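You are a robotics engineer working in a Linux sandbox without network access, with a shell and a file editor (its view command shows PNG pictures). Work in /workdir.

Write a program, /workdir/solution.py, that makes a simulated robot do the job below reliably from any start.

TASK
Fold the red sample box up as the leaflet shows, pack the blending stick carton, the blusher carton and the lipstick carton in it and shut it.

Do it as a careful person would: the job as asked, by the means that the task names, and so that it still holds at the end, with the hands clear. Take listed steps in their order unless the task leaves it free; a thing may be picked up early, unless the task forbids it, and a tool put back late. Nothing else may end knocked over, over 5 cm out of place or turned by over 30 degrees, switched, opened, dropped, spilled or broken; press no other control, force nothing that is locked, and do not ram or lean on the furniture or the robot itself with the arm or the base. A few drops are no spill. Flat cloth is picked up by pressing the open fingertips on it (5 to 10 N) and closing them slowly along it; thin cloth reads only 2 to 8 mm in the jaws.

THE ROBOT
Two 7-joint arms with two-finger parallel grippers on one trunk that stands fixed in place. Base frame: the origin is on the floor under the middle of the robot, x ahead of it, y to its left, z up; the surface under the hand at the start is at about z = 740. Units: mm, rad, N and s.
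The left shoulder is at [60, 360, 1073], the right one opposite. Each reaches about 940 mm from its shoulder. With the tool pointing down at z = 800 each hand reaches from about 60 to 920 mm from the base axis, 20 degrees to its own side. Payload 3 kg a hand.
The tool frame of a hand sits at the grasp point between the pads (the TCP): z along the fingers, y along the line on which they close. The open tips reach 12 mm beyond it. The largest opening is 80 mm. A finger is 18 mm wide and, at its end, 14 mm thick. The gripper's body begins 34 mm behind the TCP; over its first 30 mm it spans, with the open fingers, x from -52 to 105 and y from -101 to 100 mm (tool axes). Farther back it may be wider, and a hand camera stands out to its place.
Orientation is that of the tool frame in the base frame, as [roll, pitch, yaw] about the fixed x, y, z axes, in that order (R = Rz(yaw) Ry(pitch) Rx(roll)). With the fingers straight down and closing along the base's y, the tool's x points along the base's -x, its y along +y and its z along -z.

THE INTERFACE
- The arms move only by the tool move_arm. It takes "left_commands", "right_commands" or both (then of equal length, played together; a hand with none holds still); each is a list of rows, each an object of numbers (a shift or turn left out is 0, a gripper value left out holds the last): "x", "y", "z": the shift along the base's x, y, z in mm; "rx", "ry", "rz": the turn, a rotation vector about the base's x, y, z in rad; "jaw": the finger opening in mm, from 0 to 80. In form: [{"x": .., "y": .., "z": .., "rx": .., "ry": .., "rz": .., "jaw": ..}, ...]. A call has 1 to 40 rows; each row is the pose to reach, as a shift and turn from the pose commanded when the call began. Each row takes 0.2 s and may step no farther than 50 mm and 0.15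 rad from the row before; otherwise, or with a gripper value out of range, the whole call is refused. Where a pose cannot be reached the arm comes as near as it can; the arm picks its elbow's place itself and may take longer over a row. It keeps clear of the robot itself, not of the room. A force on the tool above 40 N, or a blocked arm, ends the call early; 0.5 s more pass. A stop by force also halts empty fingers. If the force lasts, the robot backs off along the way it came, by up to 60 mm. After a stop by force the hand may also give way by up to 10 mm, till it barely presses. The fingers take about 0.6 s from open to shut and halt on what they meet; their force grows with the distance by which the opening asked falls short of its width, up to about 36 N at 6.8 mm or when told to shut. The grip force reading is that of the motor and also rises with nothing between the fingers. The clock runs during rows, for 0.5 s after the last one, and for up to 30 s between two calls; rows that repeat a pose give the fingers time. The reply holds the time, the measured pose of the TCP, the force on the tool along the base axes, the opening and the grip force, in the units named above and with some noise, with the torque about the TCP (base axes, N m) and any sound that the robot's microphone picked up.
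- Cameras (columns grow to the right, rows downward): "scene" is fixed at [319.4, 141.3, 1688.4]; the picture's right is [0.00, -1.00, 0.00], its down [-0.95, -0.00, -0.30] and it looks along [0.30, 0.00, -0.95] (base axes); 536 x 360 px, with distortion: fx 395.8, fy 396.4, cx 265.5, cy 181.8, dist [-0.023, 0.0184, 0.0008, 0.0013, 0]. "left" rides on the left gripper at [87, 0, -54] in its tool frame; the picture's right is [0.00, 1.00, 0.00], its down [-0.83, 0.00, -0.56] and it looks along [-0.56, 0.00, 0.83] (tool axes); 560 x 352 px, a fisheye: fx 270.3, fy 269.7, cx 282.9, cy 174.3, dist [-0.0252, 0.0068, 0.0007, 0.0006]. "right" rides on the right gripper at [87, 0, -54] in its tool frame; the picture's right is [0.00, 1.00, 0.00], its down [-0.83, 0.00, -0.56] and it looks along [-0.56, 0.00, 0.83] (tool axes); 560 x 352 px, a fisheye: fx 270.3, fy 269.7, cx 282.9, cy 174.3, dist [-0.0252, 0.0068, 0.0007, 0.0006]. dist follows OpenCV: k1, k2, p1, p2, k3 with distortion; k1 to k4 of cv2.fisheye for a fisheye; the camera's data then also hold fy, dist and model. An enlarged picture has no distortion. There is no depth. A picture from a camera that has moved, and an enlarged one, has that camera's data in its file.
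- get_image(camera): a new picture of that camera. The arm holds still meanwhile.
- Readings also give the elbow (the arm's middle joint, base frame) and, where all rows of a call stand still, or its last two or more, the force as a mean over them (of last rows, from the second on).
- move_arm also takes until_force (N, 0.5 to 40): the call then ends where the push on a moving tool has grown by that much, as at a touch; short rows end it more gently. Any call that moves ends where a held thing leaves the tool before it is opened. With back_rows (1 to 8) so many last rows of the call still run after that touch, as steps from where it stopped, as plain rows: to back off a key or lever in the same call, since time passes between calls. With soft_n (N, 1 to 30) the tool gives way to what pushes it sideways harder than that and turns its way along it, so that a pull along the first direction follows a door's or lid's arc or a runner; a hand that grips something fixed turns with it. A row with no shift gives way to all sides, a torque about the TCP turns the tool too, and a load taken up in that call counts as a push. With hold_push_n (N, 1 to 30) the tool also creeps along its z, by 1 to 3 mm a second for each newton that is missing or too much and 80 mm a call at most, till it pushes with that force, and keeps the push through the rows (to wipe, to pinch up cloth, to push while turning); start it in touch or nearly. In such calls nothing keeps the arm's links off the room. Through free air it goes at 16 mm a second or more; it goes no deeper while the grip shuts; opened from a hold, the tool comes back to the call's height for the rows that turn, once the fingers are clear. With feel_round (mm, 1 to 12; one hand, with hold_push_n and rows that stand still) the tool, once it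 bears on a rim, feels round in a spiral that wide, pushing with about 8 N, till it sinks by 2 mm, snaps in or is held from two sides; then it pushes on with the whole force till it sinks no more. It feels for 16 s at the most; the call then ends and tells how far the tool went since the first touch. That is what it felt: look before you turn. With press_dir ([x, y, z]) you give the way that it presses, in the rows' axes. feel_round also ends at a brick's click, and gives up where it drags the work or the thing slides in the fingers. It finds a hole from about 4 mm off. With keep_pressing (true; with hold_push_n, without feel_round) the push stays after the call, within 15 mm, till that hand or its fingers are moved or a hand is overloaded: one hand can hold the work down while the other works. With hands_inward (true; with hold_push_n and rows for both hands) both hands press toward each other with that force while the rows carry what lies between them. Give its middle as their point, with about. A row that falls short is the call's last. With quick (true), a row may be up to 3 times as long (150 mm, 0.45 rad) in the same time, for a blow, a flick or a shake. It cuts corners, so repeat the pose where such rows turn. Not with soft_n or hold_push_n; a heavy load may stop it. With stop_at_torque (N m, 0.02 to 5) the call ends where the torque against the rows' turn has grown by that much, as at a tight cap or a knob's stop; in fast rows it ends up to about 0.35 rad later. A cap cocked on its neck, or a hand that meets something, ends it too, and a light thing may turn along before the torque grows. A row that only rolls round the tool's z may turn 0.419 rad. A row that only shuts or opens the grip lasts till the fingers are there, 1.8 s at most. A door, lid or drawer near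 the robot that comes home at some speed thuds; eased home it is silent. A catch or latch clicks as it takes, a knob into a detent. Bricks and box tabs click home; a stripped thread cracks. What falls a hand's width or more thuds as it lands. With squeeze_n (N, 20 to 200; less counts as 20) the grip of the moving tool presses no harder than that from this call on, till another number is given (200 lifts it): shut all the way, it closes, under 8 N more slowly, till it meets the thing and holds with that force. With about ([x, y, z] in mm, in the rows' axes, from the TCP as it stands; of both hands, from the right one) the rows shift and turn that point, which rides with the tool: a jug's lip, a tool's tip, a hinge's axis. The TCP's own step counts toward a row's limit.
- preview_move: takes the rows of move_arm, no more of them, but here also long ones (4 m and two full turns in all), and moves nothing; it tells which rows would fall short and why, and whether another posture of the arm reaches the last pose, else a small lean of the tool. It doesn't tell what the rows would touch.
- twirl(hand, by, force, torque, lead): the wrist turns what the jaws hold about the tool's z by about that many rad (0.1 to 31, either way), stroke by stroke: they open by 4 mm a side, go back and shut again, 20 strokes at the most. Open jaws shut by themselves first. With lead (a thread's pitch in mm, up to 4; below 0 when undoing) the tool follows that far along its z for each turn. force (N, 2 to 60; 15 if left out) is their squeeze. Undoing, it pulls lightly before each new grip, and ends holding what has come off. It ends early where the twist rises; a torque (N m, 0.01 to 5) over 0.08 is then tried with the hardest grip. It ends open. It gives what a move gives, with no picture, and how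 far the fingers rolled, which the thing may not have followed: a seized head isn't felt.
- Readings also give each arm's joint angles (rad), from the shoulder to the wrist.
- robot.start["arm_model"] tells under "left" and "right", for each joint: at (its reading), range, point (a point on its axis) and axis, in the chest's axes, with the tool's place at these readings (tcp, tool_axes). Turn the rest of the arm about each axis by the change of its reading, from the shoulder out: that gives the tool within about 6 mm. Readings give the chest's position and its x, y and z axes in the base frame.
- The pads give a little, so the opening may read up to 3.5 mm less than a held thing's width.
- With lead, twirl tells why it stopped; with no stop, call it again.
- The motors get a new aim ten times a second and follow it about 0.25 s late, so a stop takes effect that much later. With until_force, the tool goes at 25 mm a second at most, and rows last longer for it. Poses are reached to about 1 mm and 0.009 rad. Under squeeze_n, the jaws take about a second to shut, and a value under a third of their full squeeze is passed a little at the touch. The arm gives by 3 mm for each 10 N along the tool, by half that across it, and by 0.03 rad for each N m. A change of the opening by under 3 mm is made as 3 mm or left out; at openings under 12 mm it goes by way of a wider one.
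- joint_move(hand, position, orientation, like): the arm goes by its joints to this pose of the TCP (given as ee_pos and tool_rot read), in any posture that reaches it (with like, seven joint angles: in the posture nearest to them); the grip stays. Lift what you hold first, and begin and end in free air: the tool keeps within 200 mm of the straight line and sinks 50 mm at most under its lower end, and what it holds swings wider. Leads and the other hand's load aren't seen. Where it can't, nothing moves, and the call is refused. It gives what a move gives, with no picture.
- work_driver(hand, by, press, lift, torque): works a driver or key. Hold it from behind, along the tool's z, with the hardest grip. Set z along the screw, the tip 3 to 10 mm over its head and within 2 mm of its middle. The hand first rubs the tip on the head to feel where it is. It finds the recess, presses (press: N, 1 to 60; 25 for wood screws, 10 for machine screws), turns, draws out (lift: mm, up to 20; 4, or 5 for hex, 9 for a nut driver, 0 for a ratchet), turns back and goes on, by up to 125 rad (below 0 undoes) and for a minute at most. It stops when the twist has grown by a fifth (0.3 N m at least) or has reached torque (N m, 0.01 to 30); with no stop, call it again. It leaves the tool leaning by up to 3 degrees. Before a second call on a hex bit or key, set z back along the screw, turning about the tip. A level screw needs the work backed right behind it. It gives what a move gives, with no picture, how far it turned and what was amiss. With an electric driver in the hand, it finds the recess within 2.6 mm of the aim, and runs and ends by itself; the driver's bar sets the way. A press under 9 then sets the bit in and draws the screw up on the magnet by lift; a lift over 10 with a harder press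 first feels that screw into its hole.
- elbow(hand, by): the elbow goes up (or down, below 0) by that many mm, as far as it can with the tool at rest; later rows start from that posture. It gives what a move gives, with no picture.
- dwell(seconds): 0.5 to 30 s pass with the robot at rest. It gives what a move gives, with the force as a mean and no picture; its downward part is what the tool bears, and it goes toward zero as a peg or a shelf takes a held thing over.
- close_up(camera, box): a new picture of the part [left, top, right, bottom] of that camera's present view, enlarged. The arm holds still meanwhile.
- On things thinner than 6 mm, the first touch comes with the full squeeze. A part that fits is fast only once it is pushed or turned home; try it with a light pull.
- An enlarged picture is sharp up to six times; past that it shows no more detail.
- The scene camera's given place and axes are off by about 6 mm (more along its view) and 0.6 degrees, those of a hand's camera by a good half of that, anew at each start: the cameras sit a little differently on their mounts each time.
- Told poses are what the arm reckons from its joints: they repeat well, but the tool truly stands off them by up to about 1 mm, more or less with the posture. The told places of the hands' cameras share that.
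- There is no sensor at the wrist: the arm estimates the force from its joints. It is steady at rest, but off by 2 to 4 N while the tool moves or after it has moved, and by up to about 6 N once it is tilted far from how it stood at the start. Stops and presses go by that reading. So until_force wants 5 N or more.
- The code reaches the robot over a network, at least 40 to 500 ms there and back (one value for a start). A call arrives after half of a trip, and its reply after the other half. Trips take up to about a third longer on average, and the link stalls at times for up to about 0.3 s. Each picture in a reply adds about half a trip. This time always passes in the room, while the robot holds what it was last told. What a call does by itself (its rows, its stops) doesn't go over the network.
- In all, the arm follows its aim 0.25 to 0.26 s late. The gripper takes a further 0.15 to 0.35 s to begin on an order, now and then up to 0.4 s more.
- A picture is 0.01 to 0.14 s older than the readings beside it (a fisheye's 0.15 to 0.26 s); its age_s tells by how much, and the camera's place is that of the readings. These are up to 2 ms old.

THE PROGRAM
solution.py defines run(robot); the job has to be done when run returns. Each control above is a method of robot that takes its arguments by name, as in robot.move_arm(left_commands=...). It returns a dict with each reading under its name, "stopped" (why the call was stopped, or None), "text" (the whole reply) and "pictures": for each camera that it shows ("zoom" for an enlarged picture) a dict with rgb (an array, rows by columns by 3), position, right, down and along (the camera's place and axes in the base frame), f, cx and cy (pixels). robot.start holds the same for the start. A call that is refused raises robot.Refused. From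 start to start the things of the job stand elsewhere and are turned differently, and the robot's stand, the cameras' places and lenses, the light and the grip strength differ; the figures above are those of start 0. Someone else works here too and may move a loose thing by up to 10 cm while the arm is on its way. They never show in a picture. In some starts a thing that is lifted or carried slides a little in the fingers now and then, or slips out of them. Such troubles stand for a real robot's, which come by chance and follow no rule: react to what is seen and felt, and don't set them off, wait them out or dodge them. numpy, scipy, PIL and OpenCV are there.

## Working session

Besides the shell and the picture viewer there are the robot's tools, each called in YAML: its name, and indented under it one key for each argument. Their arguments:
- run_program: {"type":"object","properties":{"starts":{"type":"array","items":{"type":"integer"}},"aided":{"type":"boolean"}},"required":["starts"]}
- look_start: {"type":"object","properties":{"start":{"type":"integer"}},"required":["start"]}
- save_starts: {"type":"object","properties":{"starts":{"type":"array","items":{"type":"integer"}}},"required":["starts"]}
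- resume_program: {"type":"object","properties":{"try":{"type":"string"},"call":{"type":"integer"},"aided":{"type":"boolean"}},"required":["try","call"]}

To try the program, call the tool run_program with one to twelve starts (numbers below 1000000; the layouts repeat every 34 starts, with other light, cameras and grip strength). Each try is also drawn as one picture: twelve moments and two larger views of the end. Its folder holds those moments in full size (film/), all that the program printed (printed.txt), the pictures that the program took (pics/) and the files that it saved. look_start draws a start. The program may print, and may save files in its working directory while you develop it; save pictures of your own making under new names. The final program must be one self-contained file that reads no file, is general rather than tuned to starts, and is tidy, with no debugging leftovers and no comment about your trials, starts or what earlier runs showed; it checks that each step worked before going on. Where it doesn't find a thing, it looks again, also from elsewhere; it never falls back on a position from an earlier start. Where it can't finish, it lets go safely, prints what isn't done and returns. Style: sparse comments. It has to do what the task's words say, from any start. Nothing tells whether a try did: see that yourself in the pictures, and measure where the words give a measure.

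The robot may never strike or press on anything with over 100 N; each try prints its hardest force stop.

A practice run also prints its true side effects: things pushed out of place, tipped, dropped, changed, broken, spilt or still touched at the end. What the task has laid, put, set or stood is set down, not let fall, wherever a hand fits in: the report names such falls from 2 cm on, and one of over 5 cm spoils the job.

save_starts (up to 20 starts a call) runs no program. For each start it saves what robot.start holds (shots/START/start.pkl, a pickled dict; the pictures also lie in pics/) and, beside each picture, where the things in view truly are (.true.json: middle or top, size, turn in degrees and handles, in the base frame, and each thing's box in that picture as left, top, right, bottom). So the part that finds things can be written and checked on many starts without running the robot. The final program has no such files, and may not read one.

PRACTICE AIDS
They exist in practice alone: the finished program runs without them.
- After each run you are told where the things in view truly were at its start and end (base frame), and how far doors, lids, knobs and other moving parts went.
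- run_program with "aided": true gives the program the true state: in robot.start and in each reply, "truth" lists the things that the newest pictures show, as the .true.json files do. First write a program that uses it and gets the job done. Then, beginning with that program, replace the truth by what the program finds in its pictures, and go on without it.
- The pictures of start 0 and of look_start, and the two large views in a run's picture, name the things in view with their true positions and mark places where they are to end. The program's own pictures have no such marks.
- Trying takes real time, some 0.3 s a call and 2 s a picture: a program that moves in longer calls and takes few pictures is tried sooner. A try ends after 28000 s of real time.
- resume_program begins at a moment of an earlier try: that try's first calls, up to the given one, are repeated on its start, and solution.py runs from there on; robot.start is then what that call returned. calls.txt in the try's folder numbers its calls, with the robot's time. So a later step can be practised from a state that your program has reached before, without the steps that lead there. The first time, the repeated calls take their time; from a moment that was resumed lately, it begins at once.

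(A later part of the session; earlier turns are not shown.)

```bash
cd /workdir && cat dev/build.sh && cat src/a_base.py && cat src/g_job.py
```

```text
#!/bin/bash
# dev/build.sh [final]: builds solution.py from src/ (with the dev hook unless "final"); dev/extra.py is appended if it exists
cd /workdir; cat src/*.py > solution.py
if [ "$1" != final ]; then cat dev/hook.py >> solution.py; [ -f dev/extra.py ] && cat dev/extra.py >> solution.py; fi
python3 -m py_compile solution.py
"""Folds the red sample box, packs the three cartons in it and shuts it.

The blank is first turned so that its lid points to the left and one side overhangs the table's
edge. The right hand then works from the front wall's end and the left hand from the lid's end.
Box frame: origin in the middle of the base, y toward the lid, z up from the table top.
Lengths are in mm, angles in degrees.
"""
import contextlib
import itertools
import re

import cv2
import numpy as np
from scipy import ndimage
from scipy.spatial import ConvexHull
from scipy.spatial.transform import Rotation

TABLE = 740.0
CARD = 2.8
DOWN = np.diag([-1.0, 1.0, -1.0])


class GiveUp(Exception):
    """The job cannot be finished."""


class Stopped(Exception):
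    """A move ended early."""


class FellShort(Stopped):
    """The arm could not follow a move in the posture that it had."""


def V(*a):
    return np.array(a, float)


def cos(a):
    return np.cos(np.radians(a))


def sin(a):
    return np.sin(np.radians(a))


def wrap(a, span=360):
    return (a + span / 2) % span - span / 2


def Rx(a):
    return V((1, 0, 0), (0, cos(a), -sin(a)), (0, sin(a), cos(a)))


def Ry(a):
    return V((cos(a), 0, sin(a)), (0, 1, 0), (-sin(a), 0, cos(a)))


def Rz(a):
    return V((cos(a), -sin(a), 0), (sin(a), cos(a), 0), (0, 0, 1))


def unit(v):
    return v / np.maximum(np.linalg.norm(v, axis=-1, keepdims=True), 1e-9)


# ---------------------------------------------------------------- the job

LOOK = {'right': (V(0, -95, 200), tool(90, 0, -10), 80), 'left': (V(0, 185, 215), tool(-90, 0, 10), 80)}
GRIP_HEIGHT = 19
# name: place in the box, the hand's yaw there (None: its working yaw)
PACKING = {'blending stick': (-40, 3, None), 'blusher': (7, 9, 0), 'lipstick': (46, 3, None)}


class Job:
    def __init__(self, robot):
        self.hands = Hands(robot)
        self.blue, self.mount = {}, {}
        self.box, self.cartons = None, {}
        self.table = self.station = None
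        self.to_do = ['fold the box', 'pack the cartons', 'shut the box']

    # ------------------------------------------------------------ seeing

    def see(self, *cameras):
        self.hands.wait(0.5)
        views = []
        for camera in cameras:
            picture = self.hands.call('get_image', camera=camera)['pictures'][camera]
            views.append(View(camera, picture, self.blue.get(camera), self.mount.get(camera, np.zeros(6))))
            self.blue.setdefault(camera, views[-1].blue)
        return views

    def look_round(self, shift=0):
        """Pictures of the whole table from three poses of each hand."""
        hands, views = self.hands, []
        hands.frame()
        hands.lift(260)
        for x, y, z, yaw in ((470, 400, 340, 90), (570, 170, 300, 90), (530, 230, 330, 0)):
            poses = [(V(x + shift, s * (y + shift), z), tool(-s * yaw), 80) for s in (-1, 1)]
            hands.travel([poses[0]], [poses[1]])
            if not views:
                hands.reach('right', poses[0])
                hands.reach('left', poses[1])
            views += self.see('right', 'left')
        return views

    def find_cartons(self, views, names):
        found = {name: find_carton(views, name, self.box, self.table.top) for name in names}
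        self.cartons.update({name: carton for name, carton in found.items() if carton})
        return all(found.values())

    def refind(self, *names):
        if not any(self.find_cartons(self.look_round(shift), names) for shift in (0, -50, 40)):
            raise GiveUp('a carton was lost from sight')

    def survey(self):
        for shift in (0, -50, 40):
            views = self.look_round(shift)
            self.box, self.table = find_blank(views), Table(views)
            if self.box and self.find_cartons(views, CARTONS):
                self.mount = {v.camera: v.mount for v in views}
                self.table.mark_obstacles(self.box, self.cartons.values())
                self.station = self.table.station()
                return
        raise GiveUp('the blank or a carton was not found')

    def look(self, scan=(), expected=None):
        """Brings the hands over the box, measures it and sets the work frame on it."""
        hands, box = self.hands, self.box
        hands.lift()
        if abs(wrap(box['yaw'])) < 20:
            hands.frame(box['x'], box['y'], box['yaw'])
        else:
            hands.frame(*(V(box['x'], box['y'] - 45) + (Rz(box['yaw']) @ V(0, 40, 0))[:2]))
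        guesses = [{**box, **expected}, box] if expected else [box]
        for x, z, enough in ((0, 0, 0.85), (-40, 100, 0.85), (30, 50, 0.6)):
            hands.travel(*[[moved(LOOK[hand], x=x, z=z)] for hand in SHOULDER])
            views = self.see('right', 'left')
            box, quality = max((find_box(views, guess, scan) for guess in guesses), key=lambda fit: agreement(views, fit[0]))
            if quality > enough:
                self.box = box
                hands.frame(box['x'], box['y'], box['yaw'])
                return quality
            guesses.append(box)
        raise GiveUp('the box does not look as it should')

    # ------------------------------------------------------------ the box

    def back_off(self):
        """After a stop: lets go and draws both hands outward and up."""
        hands = self.hands
        hands.carrying = False
        for hand in SHOULDER:
            if 1 < hands.width(hand) < 62:
                hands.one(hand, moved(hands.pose(hand), jaw=hands.width(hand) + 14))
        with contextlib.suppress(FellShort):
            hands.move([moved(hands.pose('right'), y=-10, z=60)], [moved(hands.pose('left'), y=10, z=60)], step=10)

    def square(self):
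        """Slides and turns the box to the station under two pressing fingertips."""
        hands = self.hands
        # A raised front wall is in the right hand's way, and its steps need no exact place.
        slack, behind = (3, 120) if 9 < self.box['front wall'] < 83 else (1, 80)
        middle, radius = (TURN_POINT, 105) if self.box['side+'] < 30 else (V(0, behind, 0), 85)
        for _ in range(16):
            box = self.box
            start = V(box['x'], box['y'], 0) + Rz(box['yaw']) @ middle
            shift, turn = V(*self.station, 0) + middle - start, -wrap(box['yaw'])
            if (abs(V(turn, *shift[:2])) < slack * V(3, 7, 20)).all():
                return
            turn = 0 if np.linalg.norm(shift) > 45 else np.clip(turn * 1.3, -60, 60)
            shift = unit(shift) * min(np.linalg.norm(shift), 80)

            def poses(t, z):
                at, arm = start + shift * t + (0, 0, z), Rz(turn * (t - 0.5)) @ V(0, radius, 0)
                return shut(at - arm, tool(90, 0, -10)), shut(at + arm, tool(-90, 0, 10))

            hands.frame()
            try:
                for hand, pose in zip(SHOULDER, poses(0, 60)):
                    hands.reach(hand, pose)
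                hands.move(*zip(poses(0, 8)), step=25)
                hands.move(*zip(poses(0, 1)), step=2.5)
                hands.move(*zip(*[poses(t, 1) for t in np.linspace(0, 1, 7)[1:]]), step=6)
                hands.move(*zip(poses(1, 40)), step=15)
                yaw = box['yaw'] + turn * 0.8
                x, y, _ = start + shift * 0.9 - Rz(yaw) @ middle
                self.box = {**box, 'x': x, 'y': y, 'yaw': yaw}
            except Stopped:
                self.back_off()
            self.look()
        raise GiveUp('the blank could not be laid square')

    def step(self, act, wanted, settings, expected=None):
        """Does a step, with one setting after another, until the creases named are in their ranges."""
        for failures, setting in enumerate(settings):
            if self.box['back wall'] < 12:
                if failures == 2:
                    self.refind(*CARTONS)
                    self.clear_space()
                self.square()
            try:
                act(self.hands, self.box, *setting)
            except Stopped:
                self.back_off()
            self.look(list(wanted), expected)
            if all(low <= self.box[name] <= high for name, (low, high) in wanted.items()):
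                return
        raise GiveUp('the ' + ' and '.join(wanted).strip('+-') + ' would not stay in place')

    def raise_back_wall(self):
        self.step(start_back_wall, {'back wall': (12, 90)}, [(42,), (48,), (54,)])
        self.step(back_wall_up, {'back wall': (34, 90)}, [(1,), (5,), (10,)], {'back wall': 42})

    def fold(self):
        for s in (1, -1):
            self.step(side_up, {named('side', s): (80, 100)}, [(s, 158)] * 4 + [(s, 162)] * 2,
                      {named('front ear', s): -12, named('back ear', s): -12})
        for s in (1, -1):
            self.step(front_ear_in, {named('front ear', s): (75, 115)}, [(s, 170)] * 4)
        self.step(start_front_wall, {'front wall': (9, 90)}, [(44,), (50,), (55,), (55,)])
        self.step(front_wall_up, {'front wall': (38, 90)}, [(4,), (4,), (8,), (12,)], {'front wall': 50})
        self.step(crease_wall_top, {'front wall': (25, 90), 'wall top': (12, 90)}, [(3,), (6,), (6,)],
                  {'front wall': 45, 'wall top': 30})
        self.step(roll_inner_wall, {'front wall': (83, 100)}, [()] * 3, {'front wall': 90, 'wall top': 80, 'inner wall': 99})
        for s in (1, -1):
            self.step(back_ear_in, {named('back ear', s): (75, 115)}, [(s, 170)] * 4)
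        self.raise_back_wall()
        self.step(lay_lid_back, {'back wall': (-5, 12)}, [(3,), (10,), (20,)], {'back wall': 8})
        for s in (1, -1):
            self.step(wing_in, {named('wing', s): (90, 110)}, [(s, 165)] * 4 + [(s, 170)] * 2)
        self.step(start_flap, {'flap': (14, 90)}, [(50,), (55,), (60,), (60,)])
        self.step(flap_in, {'flap': (55, 85)}, [(198,), (198,), (195,), (192,)])
        self.raise_back_wall()

    def shut_lid(self, hands, box):
        tuck_flap(hands)
        hands.one('right', LOOK['right'])
        views = self.see('right')
        guesses = [{**box, 'back wall': 90, 'lid': lid, 'flap': 99 if lid > 68 else box['flap']} for lid in range(40, 95, 3)]
        if max(guesses, key=lambda guess: agreement(views, guess))['lid'] > 68:
            press_lid(hands)
        else:
            let_lid_up(hands)

    def close(self):
        self.step(crease_lid, {'back wall': (30, 90), 'lid': (20, 90)}, [(61,), (65,), (70,)], {'back wall': 50, 'lid': 33})
        self.step(self.shut_lid, {'back wall': (80, 100), 'lid': (80, 105)}, [()] * 4, {'back wall': 88, 'lid': 93, 'flap': 87})

    # ------------------------------------------------------------ the cartons

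    def hand_for(self, carton):
        return min(SHOULDER, key=lambda hand: np.linalg.norm(SHOULDER[hand] - (carton['x'], carton['y'])))

    def room_round(self, carton):
        """A map of the distance from whatever stands higher than this carton's foot."""
        others = [corners(c) for c in self.cartons.values() if c['name'] != carton['name'] and c['z'] > carton['z'] - 10]
        return distance_to(area(*others, *panels_above(self.box, carton['z'] + 15)))

    def grip_pose(self, hand, carton):
        """The hand's pose on a carton: across its width, with the most room, leaning out where the arm is short."""
        spot, middle, room = V(carton['x'], carton['y']), WORK_YAW[hand] / 2, self.room_round(carton)
        yaws = [middle + wrap(carton['yaw'] + turn - middle, 180) for turn in grip_turns(carton)]
        gap = {yaw: least(room, spot, finger_marks(carton), yaw)[0] for yaw in yaws}
        yaw = max(yaws, key=lambda yaw: min(self.table.hand_room(spot, yaw)[0], gap[yaw], 15) - 0.02 * abs(yaw - middle))
        out = spot - SHOULDER[hand]
        lean = np.clip((np.linalg.norm(out) - 775) / 3.5, 0, 25)
        jaw = min(80, carton['size'][1] + np.clip(2 * gap[yaw], 8, 24))
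        return V(*spot, carton['z'] + GRIP_HEIGHT), tool(yaw, *(-lean * unit(out))), jaw

    def drag_clear(self, hand, carton, grip):
        """Where the fingers have no room, slides the carton under a fingertip to where they have. Returns whether it did."""
        hands, spot, room = self.hands, grip[0][:2], self.room_round(carton)
        yaws = [carton['yaw'] + turn for turn in grip_turns(carton)]
        shifts = np.mgrid[-33:34:3, -33:34:3].reshape(2, -1).T
        body = np.mgrid[-0.5:0.5:27j, -0.5:0.5:17j].reshape(2, -1).T * carton['size'][:2]
        gaps = np.max([least(room, spot + shifts, np.vstack([body, finger_marks(carton)]), yaw) for yaw in yaws], axis=0)
        if gaps.max() < 2 or any(least(room, spot, finger_marks(carton), yaw)[0] > 1.5 for yaw in yaws):
            return False
        shift = shifts[np.argmax(np.minimum(gaps, 9) - 0.05 * np.linalg.norm(shifts, axis=1))]
        top = shut((*spot, carton['z'] + carton['size'][2]), grip[1])
        hands.one(hand, moved(top, z=70), moved(top, z=30), step=25)
        hands.one(hand, moved(top, z=-2), until_force=5, step=3)
        hands.one(hand, moved(hands.pose(hand), z=-1), moved(hands.pose(hand), *shift, -1), step=3)
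        hands.rise(hand, 70)
        self.cartons[carton['name']] = {**carton, 'x': spot[0] + shift[0], 'y': spot[1] + shift[1]}
        return True

    def make_way(self, hand):
        """Takes the other hand up to its own side."""
        other = 'left' if hand == 'right' else 'right'
        self.hands.frame()
        self.hands.lift()
        self.hands.one(other, (V(470, SHOULDER[other][1], 280), tool(WORK_YAW[other]), 80), step=45, turn=0.145)

    def pick(self, name):
        """Returns the hand that has lifted the carton."""
        hands = self.hands
        for _ in range(7):
            hand = self.hand_for(self.cartons[name])
            self.make_way(hand)
            aimed = self.grip_pose(hand, self.cartons[name])
            hands.one(hand, moved(aimed, z=170), moved(aimed, z=95), step=45, turn=0.145)
            carton, quality = fit_carton(self.see(hand), self.cartons[name], self.box)
            if quality < 0.45:
                self.refind(name)
                continue
            self.cartons[name] = carton
            grip = self.grip_pose(hand, carton)
            if np.linalg.norm(grip[0] - aimed[0]) > 20 or np.trace(grip[1] @ aimed[1].T) < 2.8:
                continue
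            if self.drag_clear(hand, carton, grip):
                continue
            hands.one(hand, moved(grip, z=95), moved(grip, z=50), step=25)
            if hands.one(hand, grip, until_force=8, step=5):
                continue
            hands.one(hand, moved(grip, jaw=0), squeeze_n=20)
            hands.wait(0.5)
            length, *sides = carton['size']
            carton['size'] = length, *sorted(sides, key=lambda side: abs(hands.width(hand) - side))
            if -6 < hands.width(hand) - carton['size'][1] < 1.5:
                hands.carrying = True
                return hand, grip
            carton['size'] = length, *sides
            hands.one(hand, grip)
        raise GiveUp(f'the {name} carton could not be gripped')

    def carry_height(self, *ends):
        """As low as the box allows: over its walls, or from behind it over its lid."""
        top = placed(panel_frames(self.box), RIM_PANEL, RIM_PLACE)[:, 2].max() - TABLE
        return 70 if top > 50 and all(self.in_box_frame(end)[1] < 20 for end in ends) else max(38, top + 22)

    def lower(self, hand, pose, clear, width):
        """Carries the held carton to that pose; returns whether it came down on the ground there."""
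        hands = self.hands
        hands.one(hand, moved(hands.pose(hand), z=clear + GRIP_HEIGHT - hands.pose(hand)[0][2]), step=15)
        rise = clear + GRIP_HEIGHT - pose[0][2]
        hands.one(hand, moved(pose, z=rise, jaw=0), moved(pose, z=min(rise, 55), jaw=0), step=25)
        if hands.width(hand) < width - 7:
            raise Stopped('the carton slipped out')
        hands.one(hand, moved(pose, z=-1, jaw=0), until_force=6, step=5)
        return hands.pose(hand)[0][2] < pose[0][2] + 14

    def put(self, name, target, slide=None):
        """Picks a carton up and sets it down at target(hand), which gives x, y, z and the hand's yaw.

        Returns whether it then lies there. slide is a last shift along the ground.
        """
        hands = self.hands
        try:
            hand, grip = self.pick(name)
            width = self.cartons[name]['size'][1]
            x, y, z, yaw = target(hand)
            clear = self.carry_height(self.cartons[name], {'x': x, 'y': y})
            pitch = np.degrees(np.arcsin(np.cross((0, 0, -1), grip[1][:, 2]) @ unit(grip[1][:, 1] * (1, 1, 0))))
            landed = self.lower(hand, (V(x, y, z + GRIP_HEIGHT), Rz(yaw) @ Ry(pitch) @ DOWN, 0), clear, width)
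            if not landed:
                self.lower(hand, grip, clear, width)
            elif slide is not None:
                ground = hands.pose(hand)
                hands.one(hand, moved(ground, z=2.5), moved(ground, *slide, 2.5), step=4)
                hands.one(hand, moved(ground, *slide), until_force=6, step=2)
                x, y = x + slide[0], y + slide[1]
            if landed:
                self.cartons[name].update(x=x, y=y, z=z, yaw=yaw)
            hands.carrying = False
            hands.one(hand, moved(hands.pose(hand), jaw=width + 5))
            hands.one(hand, moved(hands.pose(hand), z=45), step=10)
            hands.one(hand, moved(hands.pose(hand), z=50, jaw=80))
        except Stopped:
            self.back_off()
            self.refind(name)
            return False
        seen, quality = fit_carton(self.see(hand), self.cartons[name], self.box)
        if quality < 0.45:
            self.refind(name)
            return False
        self.cartons[name] = seen
        return landed

    def set_aside(self, name, zone):
        taken = footprint(self.box) | area(*[corners(c) for n, c in self.cartons.items() if n != name])

        def place(hand):
            found = self.table.parking(self.cartons[name], hand, zone, taken)
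            if not found:
                raise GiveUp(f'there is no room to set the {name} carton aside')
            return found[0], found[1], 0.0, found[2]

        self.put(name, place)

    def clear_space(self):
        """Sets aside the cartons that lie where the blank is turned and folded."""
        for _ in range(9):
            zone = work_area(*self.station) | swept_area(self.box, *self.station)
            name = next((n for n, c in self.cartons.items() if (zone & area(corners(c))).any()), None)
            if name is None:
                self.look()
                return
            self.set_aside(name, zone)
        raise GiveUp('the cartons could not be set aside')

    def in_box_frame(self, carton):
        return V(carton['x'] - self.box['x'], carton['y'] - self.box['y'], 0) @ Rz(self.box['yaw'])

    def in_box(self, name):
        x, y, _ = self.in_box_frame(self.cartons[name])
        return abs(x) < 75 and abs(y) < 35

    def pack(self, name):
        x, y, yaw = PACKING[name]

        def place(hand):
            at = V(self.box['x'], self.box['y'], 0) + Rz(self.box['yaw']) @ V(x, y, 0)
            return at[0], at[1], CARD, self.box['yaw'] + (WORK_YAW[hand] if yaw is None else yaw)

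        for _ in range(5):
            # The blusher shoves the blending stick outward, which makes room for the fingers on the lipstick.
            slide = (Rz(self.box['yaw']) @ V(-20, 0, 0))[:2] if name == 'blusher' else None
            set_down = self.put(name, place, slide)
            zone = distance_to(footprint(self.box)) < 40
            if not set_down and (zone & area(corners(self.cartons[name]))).any():
                # It may have moved or tipped the box, which is measured anew once the carton is off it.
                self.set_aside(name, zone)
            self.look()
            if set_down and self.in_box(name):
                return
        raise GiveUp(f'the {name} carton does not lie in the box')

    def fill(self):
        missing = list(CARTONS)
        for _ in range(3):
            for name in missing:
                self.pack(name)
            views = self.see('right')
            missing = [name for name, carton in self.cartons.items() if fit_carton(views, carton, self.box)[1] < 0.45]
            if missing:
                self.refind(*missing)
                self.look()
                missing = [name for name in missing if not self.in_box(name)]
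            if not missing:
                return
        raise GiveUp('a carton did not stay in the box')

    def work(self):
        self.survey()
        self.clear_space()
        for stage in (self.fold, self.fill, self.close):
            stage()
            self.to_do.pop(0)


def run(robot):
    job = Job(robot)
    try:
        job.work()
    except (GiveUp, Stopped) as why:
        print(f'Not done: {", ".join(job.to_do)} ({why}).')
        try:
            job.back_off()
            job.hands.lift()
        except Stopped as again:
            print(f'The hands could not be drawn clear ({again}).')
```

```bash
cd /workdir && cat dev/sum.py | head -60; for s in 5 13 23 30 31 44; do echo == $s; grep -nE "back_wall|lay_lid|wing_in|flap|crease_lid|shut_lid" runs/067_start$s/hook.txt | cut -c1-260; done
```

```text
#!/usr/bin/env python3
# dev/sum.py PREFIX: one line a try: repeated steps, oddities, spontaneous moves of things
import sys,glob,json,re,numpy as np,collections
for d in sorted(glob.glob(f'runs/{sys.argv[1]}_*'),key=lambda d:int(d.split('start')[1])):
    if not glob.glob(d+'/hook.txt'): print(d,'no hook'); continue
    L=open(d+'/hook.txt').read().split('\n'); steps=collections.Counter(l.split()[1] for l in L if re.match(r'\d+ \w+ q',l))
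    norm={'side_up':2,'front_ear_in':2,'back_ear_in':2,'wing_in':2,'pack':3}
    odd=[f'{k}x{v}' for k,v in steps.items() if v>norm.get(k,1)]
    odd+=[l.strip()[:70] for l in L if re.search('STOP|REFUSED|FAILED|refind|False|TUCKED|JUMP|CARTON|MOVED|q0.[0-8]',l)][:8]
    odd+=['click@'+l.split()[2].split(':')[0][:5]+str(l.count('click')) for l in L if 'click' in l]
    odd+=[l.strip()[:70] for l in L if l.startswith('  T') and 'click' not in l][:3]
    print(d[5:],'|',L[-2][:70] if len(L)>1 else '','|',' ; '.join(odd))
== 5
23:449 start_back_wall q0.98 (-1,0,360) bw=17
24:470 back_wall_up q0.95 (-1,1,360) bw=43
25:490 lay_lid_back q0.97 (-1,1,360) bw=9
26:524 wing_in q0.98 (-8,-1,358) rlw=99/96
27:553 wing_in q0.98 (-3,-3,359) llw=98/95
28:577 start_flap q0.98 (-4,-3,358) lf=30/25
29:598 flap_in q0.96 (-4,-4,358) lf=65/60
30:615 start_back_wall q0.96 (-5,-5,357) bw=18
31:635 back_wall_up q0.98 (-5,-5,357) wt=74/80 bw=44
40:721 crease_lid q0.98 (-5,-5,357) wt=72/80 bw=51 l=33/33
41:752 shut_lid q0.99 (-4,-6,357) wt=71/80 bw=88/87 l=88/94
== 13
22:434 start_back_wall q0.96 (2,3,-2) bw=17
23:455 back_wall_up q0.94 (1,3,-2) ERR-0.4,2.2,0.1 t0 bw=43
24:475 lay_lid_back q0.96 (2,4,-2) bw=10
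25:509 wing_in q0.97 (-8,0,-4) rlw=96/93
27:555 wing_in q0.96 (-0,-2,-1) llw=100/97
28:579 start_flap q0.94 (-0,-4,-2) lf=36/25
29:600 flap_in q0.96 (-1,-5,-2) lf=110/58
30:621 flap_in q0.94 (-0,-5,-2) lf=68/60
31:638 start_back_wall q0.95 (-1,-7,-4) bw=19
32:658 back_wall_up q0.97 (-1,-6,-4) bw=44
40:744 crease_lid q0.97 (0,-7,-4) wt=73/80 bw=50 l=33/33
41:775 shut_lid q0.98 (0,-8,-4) wt=73/80 bw=88 l=87/94
== 23
22:432 start_back_wall q0.98 (7,3,-360) bw=15
23:453 back_wall_up q0.93 (7,3,-360) bw=43
24:473 lay_lid_back q0.98 (7,3,-360) bw=9
26:524 wing_in q0.98 (-4,-2,-361) rlw=98/95
27:553 wing_in q0.98 (0,-3,-360) llw=100/96
28:577 start_flap q0.98 (-0,-5,-361) lf=33/26
29:598 flap_in q0.95 (-1,-6,-362) lf=64/60
30:615 start_back_wall q0.96 (-1,-7,-363) bw=18
31:635 back_wall_up q0.97 (-1,-7,-363) bw=44
39:721 crease_lid q0.97 (-1,-8,-363) wt=73/80 bw=49 l=35/33
40:752 shut_lid q0.99 (-1,-10,-363) wt=73/80 bw=90/87 l=86/93 lf=57/86
== 30
19:382 start_back_wall q0.97 (-2,6,358) bw=15
20:403 back_wall_up q0.95 (-2,7,358) bw=43
21:423 lay_lid_back q0.97 (-2,6,358) bw=8
22:457 wing_in q0.99 (-9,4,356) rlw=99/95
24:503 wing_in q0.99 (3,-2,360) llw=98/93
25:527 start_flap q0.97 (2,-4,359) lf=35/25
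26:548 flap_in q0.95 (1,-5,359) lf=67/59
27:565 start_back_wall q0.97 (-0,-7,358) bw=18
28:585 back_wall_up q0.98 (0,-6,358) bw=43
36:671 crease_lid q0.98 (1,-6,358) wt=74/80 bw=50 l=35/33
37:702 shut_lid q0.99 (2,-9,358) wt=73/80 bw=90 l=86/94 lf=57/86
== 31
23:432 start_back_wall q0.98 (2,5,-361) bw=17
24:453 back_wall_up q0.93 (1,5,-361) bw=44
25:473 lay_lid_back q0.97 (2,5,-361) bw=9
26:507 wing_in q0.98 (-6,3,-363) rlw=98/96
27:536 wing_in q0.98 (-2,2,-362) llw=99/96
28:560 start_flap q0.98 (-3,1,-363) lf=32/26
29:581 flap_in q0.95 (-2,-0,-363) lf=64/60
30:598 start_back_wall q0.96 (-2,-2,-364) bw=18
31:618 back_wall_up q0.98 (-3,-2,-364) bw=45
40:704 crease_lid q0.97 (-3,-2,-364) wt=73/80 bw=51 l=34/33
41:735 shut_lid q0.99 (-3,-4,-364) wt=72/80 bw=89 l=87/94
== 44
21:416 start_back_wall q0.98 (2,6,-360) bw=17/15
22:437 back_wall_up q0.94 (2,5,-360) bw=43/41
23:457 lay_lid_back q0.98 (3,5,-360) bw=10/9
24:491 wing_in q0.99 (-4,2,-362) rlw=100/96
25:520 wing_in q0.99 (2,0,-361) llw=101/97
26:544 start_flap q0.98 (2,-1,-362) lf=33/25
27:565 flap_in q0.97 (1,-2,-362) wt=76/82 lf=64/59
28:582 start_back_wall q0.98 (0,-5,-364) wt=75/82 bw=19/18
29:602 back_wall_up q0.99 (1,-4,-364) wt=74/82 bw=44/42
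38:693 crease_lid q0.98 (1,-4,-364) wt=72/82 bw=51/50 l=34/33
39:724 shut_lid q0.99 (2,-6,-364) wt=72/82 bw=90/87 l=86/94 lf=57/86
```

```bash
cd /workdir && cat src/e_hands.py src/f_fold.py
```

```text
# ---------------------------------------------------------------- the hands

ELBOW_OUT = [-0.55, 1.1, 0.95, 2.0, -1.15, 0.5, -0.5]
TIP = V(*[(x, y, 12) for x in (-6, 6) for y in (-13.5, 13.5)], *[(x, y, 9) for x in (-9, 9) for y in (-14.5, 14.5)])


def tool(yaw, to_x=0, to_y=0):
    """A hand that points down, turned by yaw, its wrist leaning toward +x and +y."""
    return Rx(-to_y) @ Ry(to_x) @ Rz(yaw) @ DOWN


def by(local, point, R, jaw=0):
    """The pose (position, orientation, opening) that brings this point of the tool to point."""
    return V(*point) - R @ V(*local), R, jaw


def shut(point, R):
    """Shut fingers with their tip over point and their lowest corner at its height."""
    tip = R @ V(0, 0, 12)
    return V(*point) - (tip[0], tip[1], (TIP @ R.T)[:, 2].min()), R, 0


def pad(point, R, jaw, side):
    """Open fingers; the lower edge of the pad on that side (along x) is at point."""
    y = np.sign(R[0, 1] * side) * jaw / 2
    tip = R @ V(0, y, 12)
    return V(*point) - (tip[0], tip[1], ((TIP * (1, 0, 1) + (0, y, 0)) @ R.T)[:, 2].min()), R, jaw


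def moved(pose, x=0, y=0, z=0, jaw=None):
    return pose[0] + (x, y, z), pose[1], pose[2] if jaw is None else jaw


class Hands:
    """Moves the two hands through poses given in a frame on the table."""

    def __init__(self, robot):
        self.robot, self.reading = robot, robot.start
        self.carrying, self.clicks = False, 0
        self.aim = {hand: self.measured(hand) for hand in SHOULDER}
        self.frame()

    def frame(self, x=0, y=0, yaw=0):
        self.origin, self.axes = V(x, y, TABLE), Rz(yaw)

    def measured(self, hand):
        return V(*self.reading[hand + '_ee_pos']), Rotation.from_euler('xyz', self.reading[hand + '_tool_rot']).as_matrix()

    def width(self, hand):
        return self.reading[hand + '_gripper_width']

    def pose(self, hand):
        p, R = self.aim[hand]
        return self.axes.T @ (p - self.origin), self.axes.T @ R, None

    def call(self, control, **arguments):
        try:
            self.reading = {**self.reading, **getattr(self.robot, control)(**arguments)}
        except self.robot.Refused as why:
            raise Stopped(str(why))
        self.clicks += sum(line.count('click') for line in self.reading['text'].splitlines() if line.startswith('heard'))
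        return self.reading

    def rows(self, ways, step, turn):
        """Both hands' ways cut into equal numbers of short steps."""
        rows = {hand: [(*self.aim[hand], None)] for hand in ways}
        for i in range(max(map(len, ways.values()))):
            legs = {}
            for hand, way in ways.items():
                p, R, jaw = way[min(i, len(way) - 1)] if way else self.pose(hand)
                p0, R0, _ = rows[hand][-1]
                spin = Rotation.from_matrix(self.axes @ R @ R0.T).as_rotvec()
                legs[hand] = p0, R0, self.origin + self.axes @ p - p0, spin, jaw
            n = int(np.ceil(max(max(np.linalg.norm(leg[2]) / step, np.linalg.norm(leg[3]) / turn, 1) for leg in legs.values())))
            for hand, (p0, R0, shift, spin, jaw) in legs.items():
                rows[hand] += [(p0 + shift * k / n, Rotation.from_rotvec(spin * k / n).as_matrix() @ R0, jaw)
                               for k in range(1, n + 1)]
        return {hand: r[1:] for hand, r in rows.items()}

    def command(self, hand, p, R, jaw):
        p0, R0 = self.aim[hand]
        values = map(float, (*(p - p0), *Rotation.from_matrix(R @ R0.T).as_rotvec()))
        return {**dict(zip(('x', 'y', 'z', 'rx', 'ry', 'rz'), values)), **({} if jaw is None else {'jaw': float(jaw)})}

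    def move(self, right=(), left=(), step=40, turn=0.13, **options):
        """Returns whether a touch that was asked for ended the move."""
        ways = {'right': right, 'left': left}
        rows = self.rows(ways, step, turn)
        moving = [hand for hand in ways if ways[hand]]
        for _ in range(12):
            commands = {hand + '_commands': [self.command(hand, *row) for row in rows[hand][:40]] for hand in moving}
            why = self.call('move_arm', **commands, **options)['stopped']
            done = 40
            if why:
                self.aim = {hand: self.measured(hand) for hand in ways}
                if 'left the tool' not in why and 'until_force' in options:
                    return True
                if 'left the tool' not in why or self.carrying:
                    raise Stopped(why)
                # Card sliding off a finger also counts as a lost thing: both hands go on from there.
                row = re.search(r'row (\d+)', why)
                done, moving = max(int(row.group(1)) - 2, 0) if row else 0, list(ways)
            else:
                self.aim.update({hand: rows[hand][:40][-1][:2] for hand in moving})
                if any(np.linalg.norm(self.measured(hand)[0] - self.aim[hand][0]) > 20 for hand in moving):
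                    self.aim = {hand: self.measured(hand) for hand in ways}
                    raise FellShort('a hand fell short of its pose')
            rows = {hand: r[done:] for hand, r in rows.items()}
            if not rows['left']:
                return False
        raise Stopped('a move kept stopping')

    def one(self, hand, *way, **options):
        return self.move(**{hand: way}, **options)

    def rise(self, hand, by_mm, step=15):
        self.one(hand, moved(self.pose(hand), z=by_mm), step=step)

    def swing_elbow_out(self, hand):
        """Keeps the arms apart. Returns whether it could: close to the trunk there may be no such posture."""
        p, R = self.aim[hand]
        angles = Rotation.from_matrix(R).as_euler('xyz').tolist()
        try:
            why = self.call('joint_move', hand=hand, position=p.tolist(), orientation=angles, like=ELBOW_OUT)['stopped']
        except Stopped:
            return False
        if why:
            self.aim = {hand: self.measured(hand) for hand in SHOULDER}
            raise Stopped(why)
        return True

    def travel(self, *ways):
        """A fast move high over the table. An arm that has wound itself up gets a fresh posture and goes on."""
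        try:
            self.move(*ways, step=45, turn=0.145)
        except FellShort:
            for hand in SHOULDER:
                self.swing_elbow_out(hand)
            self.move(*ways, step=45, turn=0.145)

    def lift(self, height=190):
        """Raises both hands; a wrist that is close to its shoulder also goes ahead, to pass the robot's body."""
        poses = {hand: self.pose(hand) for hand in SHOULDER}
        if min(pose[0][2] for pose in poses.values()) < height - 1:
            ahead = {hand: 400 - np.linalg.norm((p - 210 * R[:, 2])[:2] - SHOULDER[hand]) for hand, (p, R) in self.aim.items()}
            self.move(*[[moved(pose, x=max(0, ahead[hand]), z=max(0, height - pose[0][2]))] for hand, pose in poses.items()])

    def reach(self, hand, pose, over=130):
        """Goes to a pose in free air from above. A big change of posture dips the tool, so it is made high up."""
        swung = True
        for way in ([moved(pose, z=over - pose[0][2])] if over > pose[0][2] else []) + [pose]:
            self.one(hand, way, step=45, turn=0.145)
            swung = swung and self.swing_elbow_out(hand)

    def wait(self, seconds):
        self.call('dwell', seconds=seconds)


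# ---------------------------------------------------------------- folding (poses are in the box frame)
# Card springs back by nearly half, so free panels are bent far past their place and held there a while.

def hold(hands, hand, spot, depth=6.5):
    """Presses flat card down with shut fingers; the arm's give sets the force."""
    R = tool(WORK_YAW[hand], 0, -25 if hand == 'right' else 25)
    hands.reach(hand, shut((*spot, 55), R))
    hands.one(hand, shut((*spot, 8), R), step=25)
    hands.one(hand, shut((*spot, CARD - depth), R), step=2.5)


def edge_pad(s, yaw, point, over, to_y=0):
    """The pad that raises a panel on side s. Past the table's edge it is tilted so as to reach lower."""
    tilt, jaw = (2.7, 60) if s > 0 else (-7 + 4.3 * over, 70)
    return pad(point, tool(yaw, tilt, to_y), jaw, s)


def fold_over(hands, hand, at, length, now, peak, overhangs):
    """Raises a panel by its edge with one pad and lays it over. at(distance from the crease, height) is the pad's pose."""
    push = 6
    angles, floor, below = ((-10, -3, 4, 12, 22, 34, 47), -5, 0) if overhangs else ((12, 22, 34, 47), 0, 5)

    def edge(angle, r, below=0):
        return at(r * cos(angle) + 1.4 * sin(angle), 1.4 + r * sin(angle) - 1.4 * cos(angle) - below)

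    def lift(angles, floor, below):
        """Returns whether the edge is still on the pad. The give of the jaws tells how hard the pad presses."""
        nonlocal push
        push = max(6, push - 2)
        hands.one(hand, at(length + 7, hands.pose(hand)[0][2] - 12), at(length + 6, 6), step=15)
        free = hands.width(hand)
        hands.one(hand, at(length + 4, floor), at(length - push, floor), step=2)
        for angle in angles:
            hands.one(hand, edge(angle, length - push, below), step=1.5)
            give = hands.width(hand) - free
            if give < 0.3 and angle > max(angles[0], 0):
                return False
            push = min(push + np.clip(2.3 * ((1.35 if overhangs else 1.6) - give), 0.2, 2), 12)
        return True

    for attempt in range(4 if now < 25 else 0):
        if not overhangs and (now < 8 or attempt):
            # This lift may slip off, but leaves the edge high enough for the pad to get a hold.
            lift((3, 7, 12, 17, 22, 26), -2, 0)
        if lift(angles, floor, below):
            break
    else:
        hands.one(hand, at(length + 7, 25), at(length + 4, 3), step=15)
    hands.one(hand, edge(47, length - push, below), edge(60, length - push, below), step=2.5)
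    hands.one(hand, *[edge(a, length - 10) for a in np.arange(peak, 85, -10)[::-1]], step=4)
    hands.wait(8)
    hands.one(hand, at(8, length - 7), at(length - 10, length - 3), at(length - 10, length + 30), step=15)


def side_up(hands, box, s, peak):
    def at(out, z, y=32):
        return edge_pad(s, -90, (s * (91.5 + out), y, z), np.clip((28 - out) / 28, 0, 1))

    hold(hands, 'right', (-35 * s, -34))
    hands.reach('left', at(49, 100, 100), over=0)
    hands.reach('left', at(49, 55), over=0)
    fold_over(hands, 'left', at, 43.2, box[named('side', s)], peak, s < 0)
    hands.move([moved(hands.pose('right'), z=60)], [at(28, 80, 110)], step=15)


def take_side(hands, hand, s, y, lean):
    grip = V(s * 92.5, y, 31), tool(WORK_YAW[hand], 2 * s, lean), 40
    hands.reach(hand, moved(grip, z=45))
    hands.one(hand, grip, step=15)
    hands.one(hand, moved(grip, jaw=0), squeeze_n=200)


def leave_side(hands, hand):
    hands.one(hand, moved(hands.pose(hand), jaw=30))
    hands.rise(hand, 50, step=20)


def sweep_ear(hands, hand, s, peak):
    end = -1 if hand == 'right' else 1

    def at(angle, z=20):
        off = 1.4 + 21.5 * abs(cos(angle)) + 10 * abs(sin(angle))
        x, y = s * (91.5 - 31 * sin(angle) + off * cos(angle)), end * (53.2 + 31 * cos(angle) + off * sin(angle))
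        # Close to its shoulder the hand leans away, as the elbow folds only so far.
        lean = np.clip((345 - np.linalg.norm(hands.origin[:2] + (x, y) - SHOULDER[hand])) / 3, 0, 20)
        return shut((x - 21.5 * sin(lean), y, z), tool(WORK_YAW[hand], lean, 15 * end))

    hands.reach(hand, at(-55, 60))
    hands.one(hand, at(-55), step=20)
    hands.one(hand, *[at(a) for a in np.linspace(-55, peak, 15)], step=8)
    hands.wait(3)
    hands.one(hand, at(120), at(80), at(75, 65), step=15)


def front_ear_in(hands, box, s, peak):
    take_side(hands, 'left', s, 43, 23)
    sweep_ear(hands, 'right', s, peak)
    leave_side(hands, 'left')


def tip_over(hands, hand, crease, angle, at_top=None):
    """Tips the box, held by a side, over one of its creases, so that the table bends the panel beyond."""
    p, R, _ = hands.pose(hand)
    pivot = V(0, crease, CARD / 2)
    way = [(pivot + T @ (p - pivot), T @ R, None) for T in map(Rx, np.linspace(0, -np.sign(crease) * angle, 10))]
    hands.one(hand, *way, turn=0.08, step=20)
    hands.wait(3)
    if at_top:
        at_top()
    hands.one(hand, *way[:0:-1], turn=0.1, step=20)
    hands.one(hand, way[0], until_force=15, step=3)
    leave_side(hands, hand)


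def start_front_wall(hands, box, angle):
    hands.one('right', shut((0, -300, 190), tool(90, 0, -15)))
    take_side(hands, 'left', -1, -15, 18)
    tip_over(hands, 'left', -56.5, angle)


def front_wall_up(hands, box, hold_s):
    def at(y, z):
        return by((-9, 0, 9), (0, y, z), tool(90, 0, -25))

    hands.reach('right', at(-160, 50))
    hold(hands, 'left', (0, 44), 5.5)
    hands.one('right', at(-152, 13), step=15)
    hands.one('right', at(-137, 13), at(-131, 24), step=3)
    hands.one('right', at(-112, 49), at(-85, 62), at(-66, 60), at(-54, 57), step=5)
    hands.wait(hold_s)
    hands.one('right', at(-100, 60), at(-135, 66), at(-150, 100), step=15)
    hands.rise('left', 60)


def crease_wall_top(hands, box, hold_s):
    """The upper of the two creases would give first; a grip across it makes the lower one give."""
    def at(wall, top, jaw, out=14):
        return V(0, -56.5, 1.4) + 43 * V(0, -cos(wall), sin(wall)) + out * V(0, -cos(top), sin(top)), tool(0, 0, top - 90), jaw

    hands.reach('right', at(58, 62, 44, 85), over=160)
    hold(hands, 'left', (0, 44), 5.5)
    hands.one('right', at(58, 62, 44, 25), step=15)
    hands.one('right', at(58, 62, 44), step=4)
    hands.one('right', at(58, 62, 0), squeeze_n=200)
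    hands.one('right', at(54, 83, 0, 12), at(42, 87, 0, 13), at(22, 90, 0), turn=0.08, step=5)
    hands.wait(hold_s)
    hands.one('right', at(42, 84, 0), step=10)
    hands.one('right', at(42, 84, 30))
    hands.one('right', at(42, 80, 30, 75), step=15)
    hands.rise('left', 60)


def roll_inner_wall(hands, box):
    """One finger rolls the inner wall over; then both pinch the double wall until its tabs drop into the slots."""
    def at(y, z, lean=32, jaw=40, back=0.0):
        return by((0, jaw / 2 + back, 12), (0, y, z), tool(0, 0, -lean), jaw)

    def snug(y, z, lean, slack):
        return at(y, z, lean, (y + 57.9) / cos(lean) + slack)

    def pinch(lean):
        return by((0, 0, 12), (0, -52.5, 9), tool(0, 0, lean))

    hands.reach('right', at(-112, 105, back=13.5), over=160)
    hold(hands, 'left', (0, 44), 5.5)
    hands.one('right', at(-108, 70, back=13.5), step=20)
    hands.one('right', *[at(y, z, back=13.5) for y, z in ((-88, 74), (-63, 81), (-41, 79))], step=6)
    hands.one('right', at(-25, 67, back=13.5), step=4)
    hands.one('right', at(-32.5, 52), at(-31, 43), step=3)
    hands.one('right', at(-31, 35, 28, 34), at(-34, 29, 28, 28), step=2, turn=0.04)
    hands.one('left', moved(hands.pose('left'), z=12), shut((0, 125, 70), tool(-90, 0, 25)), step=15)
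    hands.one('right', snug(-31, 27, 20, 2), snug(-30, 22, 0, 1), snug(-31, 9, 0, 1), step=2.5, turn=0.06)
    clicks = hands.clicks
    for _ in range(4):
        hands.one('right', pinch(0), squeeze_n=200, step=1.5)
        for _ in range(12):
            hands.one('right', pinch(5), pinch(-3), pinch(0), turn=0.04)
            if hands.width('right') < 11.5:
                # Pressing down drags the inner wall along, which seats the tabs.
                hands.one('right', moved(pinch(0), z=-4), step=1.5)
            hands.wait(3)
            if hands.clicks >= clicks + 2:
                break
        hands.one('right', moved(pinch(0), jaw=50))
        hands.rise('right', 60, step=20)
        if hands.clicks < clicks + 2:
            press_front_wall(hands)
            hands.rise('right', 40)
        if hands.clicks >= clicks + 2:
            return
        hands.one('right', moved(pinch(0), z=70, jaw=40))
        hands.one('right', moved(pinch(0), jaw=40), step=10)


def press_front_wall(hands):
    R = tool(90, 0, -20)
    hands.reach('right', shut((0, -50, 80), R))
    hands.one('right', shut((0, -47, 52), R), step=15)
    hands.one('right', shut((0, -47, 39.5), R), step=2.5)


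def back_ear_in(hands, box, s, peak):
    press_front_wall(hands)
    sweep_ear(hands, 'left', s, peak)
    hands.rise('right', 40)


def wing_in(hands, box, s, peak):
    def at(out, z):
        over = np.clip((28 - out) / 28, 0, 1)
        return edge_pad(s, 90, (s * (87 + out), 154 - 12 * over, z), over, -10 * over)

    hold(hands, 'left', (-30 * s, 193))
    hands.reach('right', at(41, 55))
    fold_over(hands, 'right', at, 35, box[named('wing', s)], peak, s < 0)
    hands.move([moved(hands.pose('right'), y=-40, z=60)], [moved(hands.pose('left'), z=60)], step=15)


def start_flap(hands, box, angle):
    def let_go():
        hands.one('left', moved(hands.pose('left'), z=10), shut((0, 262, 45), tool(-90, 0, 25)), step=15)

    hold(hands, 'left', (-10, 217), 5)
    take_side(hands, 'right', -1, 20, -28)
    tip_over(hands, 'right', 203, angle, let_go)


def flap_in(hands, box, y):
    """The flap is left at about 60 degrees: its spring against the inner wall is what keeps the lid shut."""
    def at(y, z):
        return by((-9, 0, 9), (35, y, z), tool(-90, 0, 20))

    hands.reach('left', at(250, 40))
    hold(hands, 'right', (-20, 140), 5.8)
    hands.one('left', at(245, 11), step=15)
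    hands.one('left', at(232, 11), at(225, 14), at(213, 20), step=2.5)
    hands.one('left', at(y, 25), step=3)
    hands.wait(8)
    hands.one('left', at(225, 25), at(255, 60), step=15)
    hands.one('right', moved(hands.pose('right'), z=40), shut((0, 60, 120), tool(90, 0, -20)), step=20)


def start_back_wall(hands, box, angle):
    take_side(hands, 'right', -1, 20, -28)
    tip_over(hands, 'right', 56.5, angle)


def behind_lid(box, first, last):
    """The left hand's way as it pushes the straight back wall and lid from one angle to another."""
    way, length = [], 147 if box['flap'] > 30 else 181
    for a in np.linspace(first, last, 9):
        end = V(56.5 + length * cos(a) + 1.4 * sin(a), 1.4 + length * sin(a) - 1.4 * cos(a))
        way.append(by((-9, 0, 9), (0, *(end - 17 * V(cos(max(a, 65)), sin(max(a, 65))))), tool(-90, 0, 25)))
    return way


def back_wall_up(hands, box, hold_s):
    way = behind_lid(box, max(11, box['back wall'] - 8), 94)
    hold(hands, 'right', (0, -8), 5.5)
    hands.reach('left', moved(way[0], y=40, z=50), over=190)
    hands.one('left', moved(way[0], y=25), step=20)
    hands.one('left', *way, step=8)
    hands.wait(hold_s)
    way = behind_lid(box, 90, 36)
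    hands.one('left', *way, moved(way[-1], y=35), step=15)
    hands.rise('right', 70)


def lay_lid_back(hands, box, hold_s):
    """Lays the lid on the table again, where its wings and flap can be folded."""
    way = [shut((0, 56.5 + 120 * cos(a), CARD + 120 * sin(a)), tool(-90, 0, 10)) for a in np.linspace(box['back wall'] + 12, 2, 7)]
    hold(hands, 'right', (0, -8), 5.5)
    hands.reach('left', way[0], over=190)
    hands.one('left', *way, step=10)
    hands.one('left', moved(way[-1], z=-8), step=2.5)
    hands.wait(hold_s)
    hands.one('left', *way[::-1], step=15)
    hands.rise('right', 70)


def on_lid(wall, lid, along, off=0.0):
    """A point on the lid's outside, that far from its crease."""
    a, n = wall + lid, CARD / 2 + off
    return V(0, 56.5 + 43.2 * cos(wall) + along * cos(a) + n * sin(a), 1.4 + 43.2 * sin(wall) + along * sin(a) - n * cos(a))


def hold_front(hands):
    R = tool(90, 0, -40)
    hands.reach('right', shut((0, -60, 80), R))
    hands.one('right', shut((0, -60, 47), R), step=15)
    hands.one('right', shut((0, -60, 33), R), step=2)


def crease_lid(hands, box, peak):
    def at(wall, lid, along=75, off=0.5):
        return by((-8, 0, 10), on_lid(wall, lid, along, off), tool(-90, 0, 25))

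    way = behind_lid(box, box['back wall'] - 4, 90)
    hold_front(hands)
    hands.reach('left', moved(way[0], y=35), over=210)
    hands.one('left', *way, at(90, 15, 83), at(90, 30, 78), at(90, 45), at(90, peak), step=8)
    hands.wait(4)
    hands.one('left', at(90, 45), at(90, 35), at(70, 30), at(45, 28, off=15), step=15)
    hands.rise('right', 50)


def on_heel(wall, lid, off=0):
    return by((-8, 0, 10), on_lid(wall, lid, 15, off), tool(-90, 0, 43))


def on_crease(lid):
    """The fingertip lies flat on the lid just ahead of its crease, and presses the box on the table."""
    return by((4, 0, 12), (0, 57.6, 38.6), tool(-90, 0, 90 - lid))


def tuck_flap(hands):
    """The left hand brings the lid down and holds it, while the right one guides the flap in behind the front wall."""
    def on_flap(lid, flap, off=0.0, along=20):
        a, n = lid + flap, 2.2 + off
        point = 0, 56.5 - 103.2 * sin(lid) - along * sin(a) + n * cos(a), 44.6 + 103.2 * cos(lid) + along * cos(a) + n * sin(a)
        return by((-7.5, 0, 10.5), point, tool(90, 0, -8))

    hold_front(hands)
    hands.reach('left', moved(on_heel(45, 36, 12), y=45, z=30), over=210)
    hands.one('left', on_heel(45, 36, 12), step=20)
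    hands.one('left', on_heel(50, 37), on_heel(70, 37), on_heel(90, 40), step=4)
    hands.one('left', on_crease(48), step=2)
    hands.one('right', shut((0, -68, 55), tool(90, 0, -40)), shut((0, -120, 85), tool(90, 0, -25)), step=10)
    hands.one('right', on_flap(45, 60, 15, 70), on_flap(36, 60, 5), step=20)
    hands.one('right', on_flap(45, 60), on_flap(56, 62), step=4)
    steps = (58, 75, -0.5), (61, 90, -1), (65, 105, -1.5), (71, 106, -1.5), (77, 103, -1.5)
    hands.move([on_flap(*s) for s in steps], [on_crease(s[0]) for s in steps], step=2.5)
    off = moved(hands.pose('right'), y=-20)
    hands.one('right', off, moved(off, y=-20, z=40), step=5)


def press_lid(hands):
    hands.one('right', shut((0, -27, 100), tool(90, 0, -15)), step=25)
    hands.one('right', shut((0, -32, 42), tool(90, 0, -15)), step=3)
    hands.wait(5)
    hands.rise('right', 40, step=4)
    hands.rise('left', 40, step=4)


def let_lid_up(hands):
    hands.one('left', on_crease(48), on_heel(85, 40), on_heel(60, 37), on_heel(40, 36, 12), step=4)
    hands.one('left', moved(hands.pose('left'), y=45, z=30), step=15)


def named(panel, s):
    return panel + ('+' if s > 0 else '-')
```

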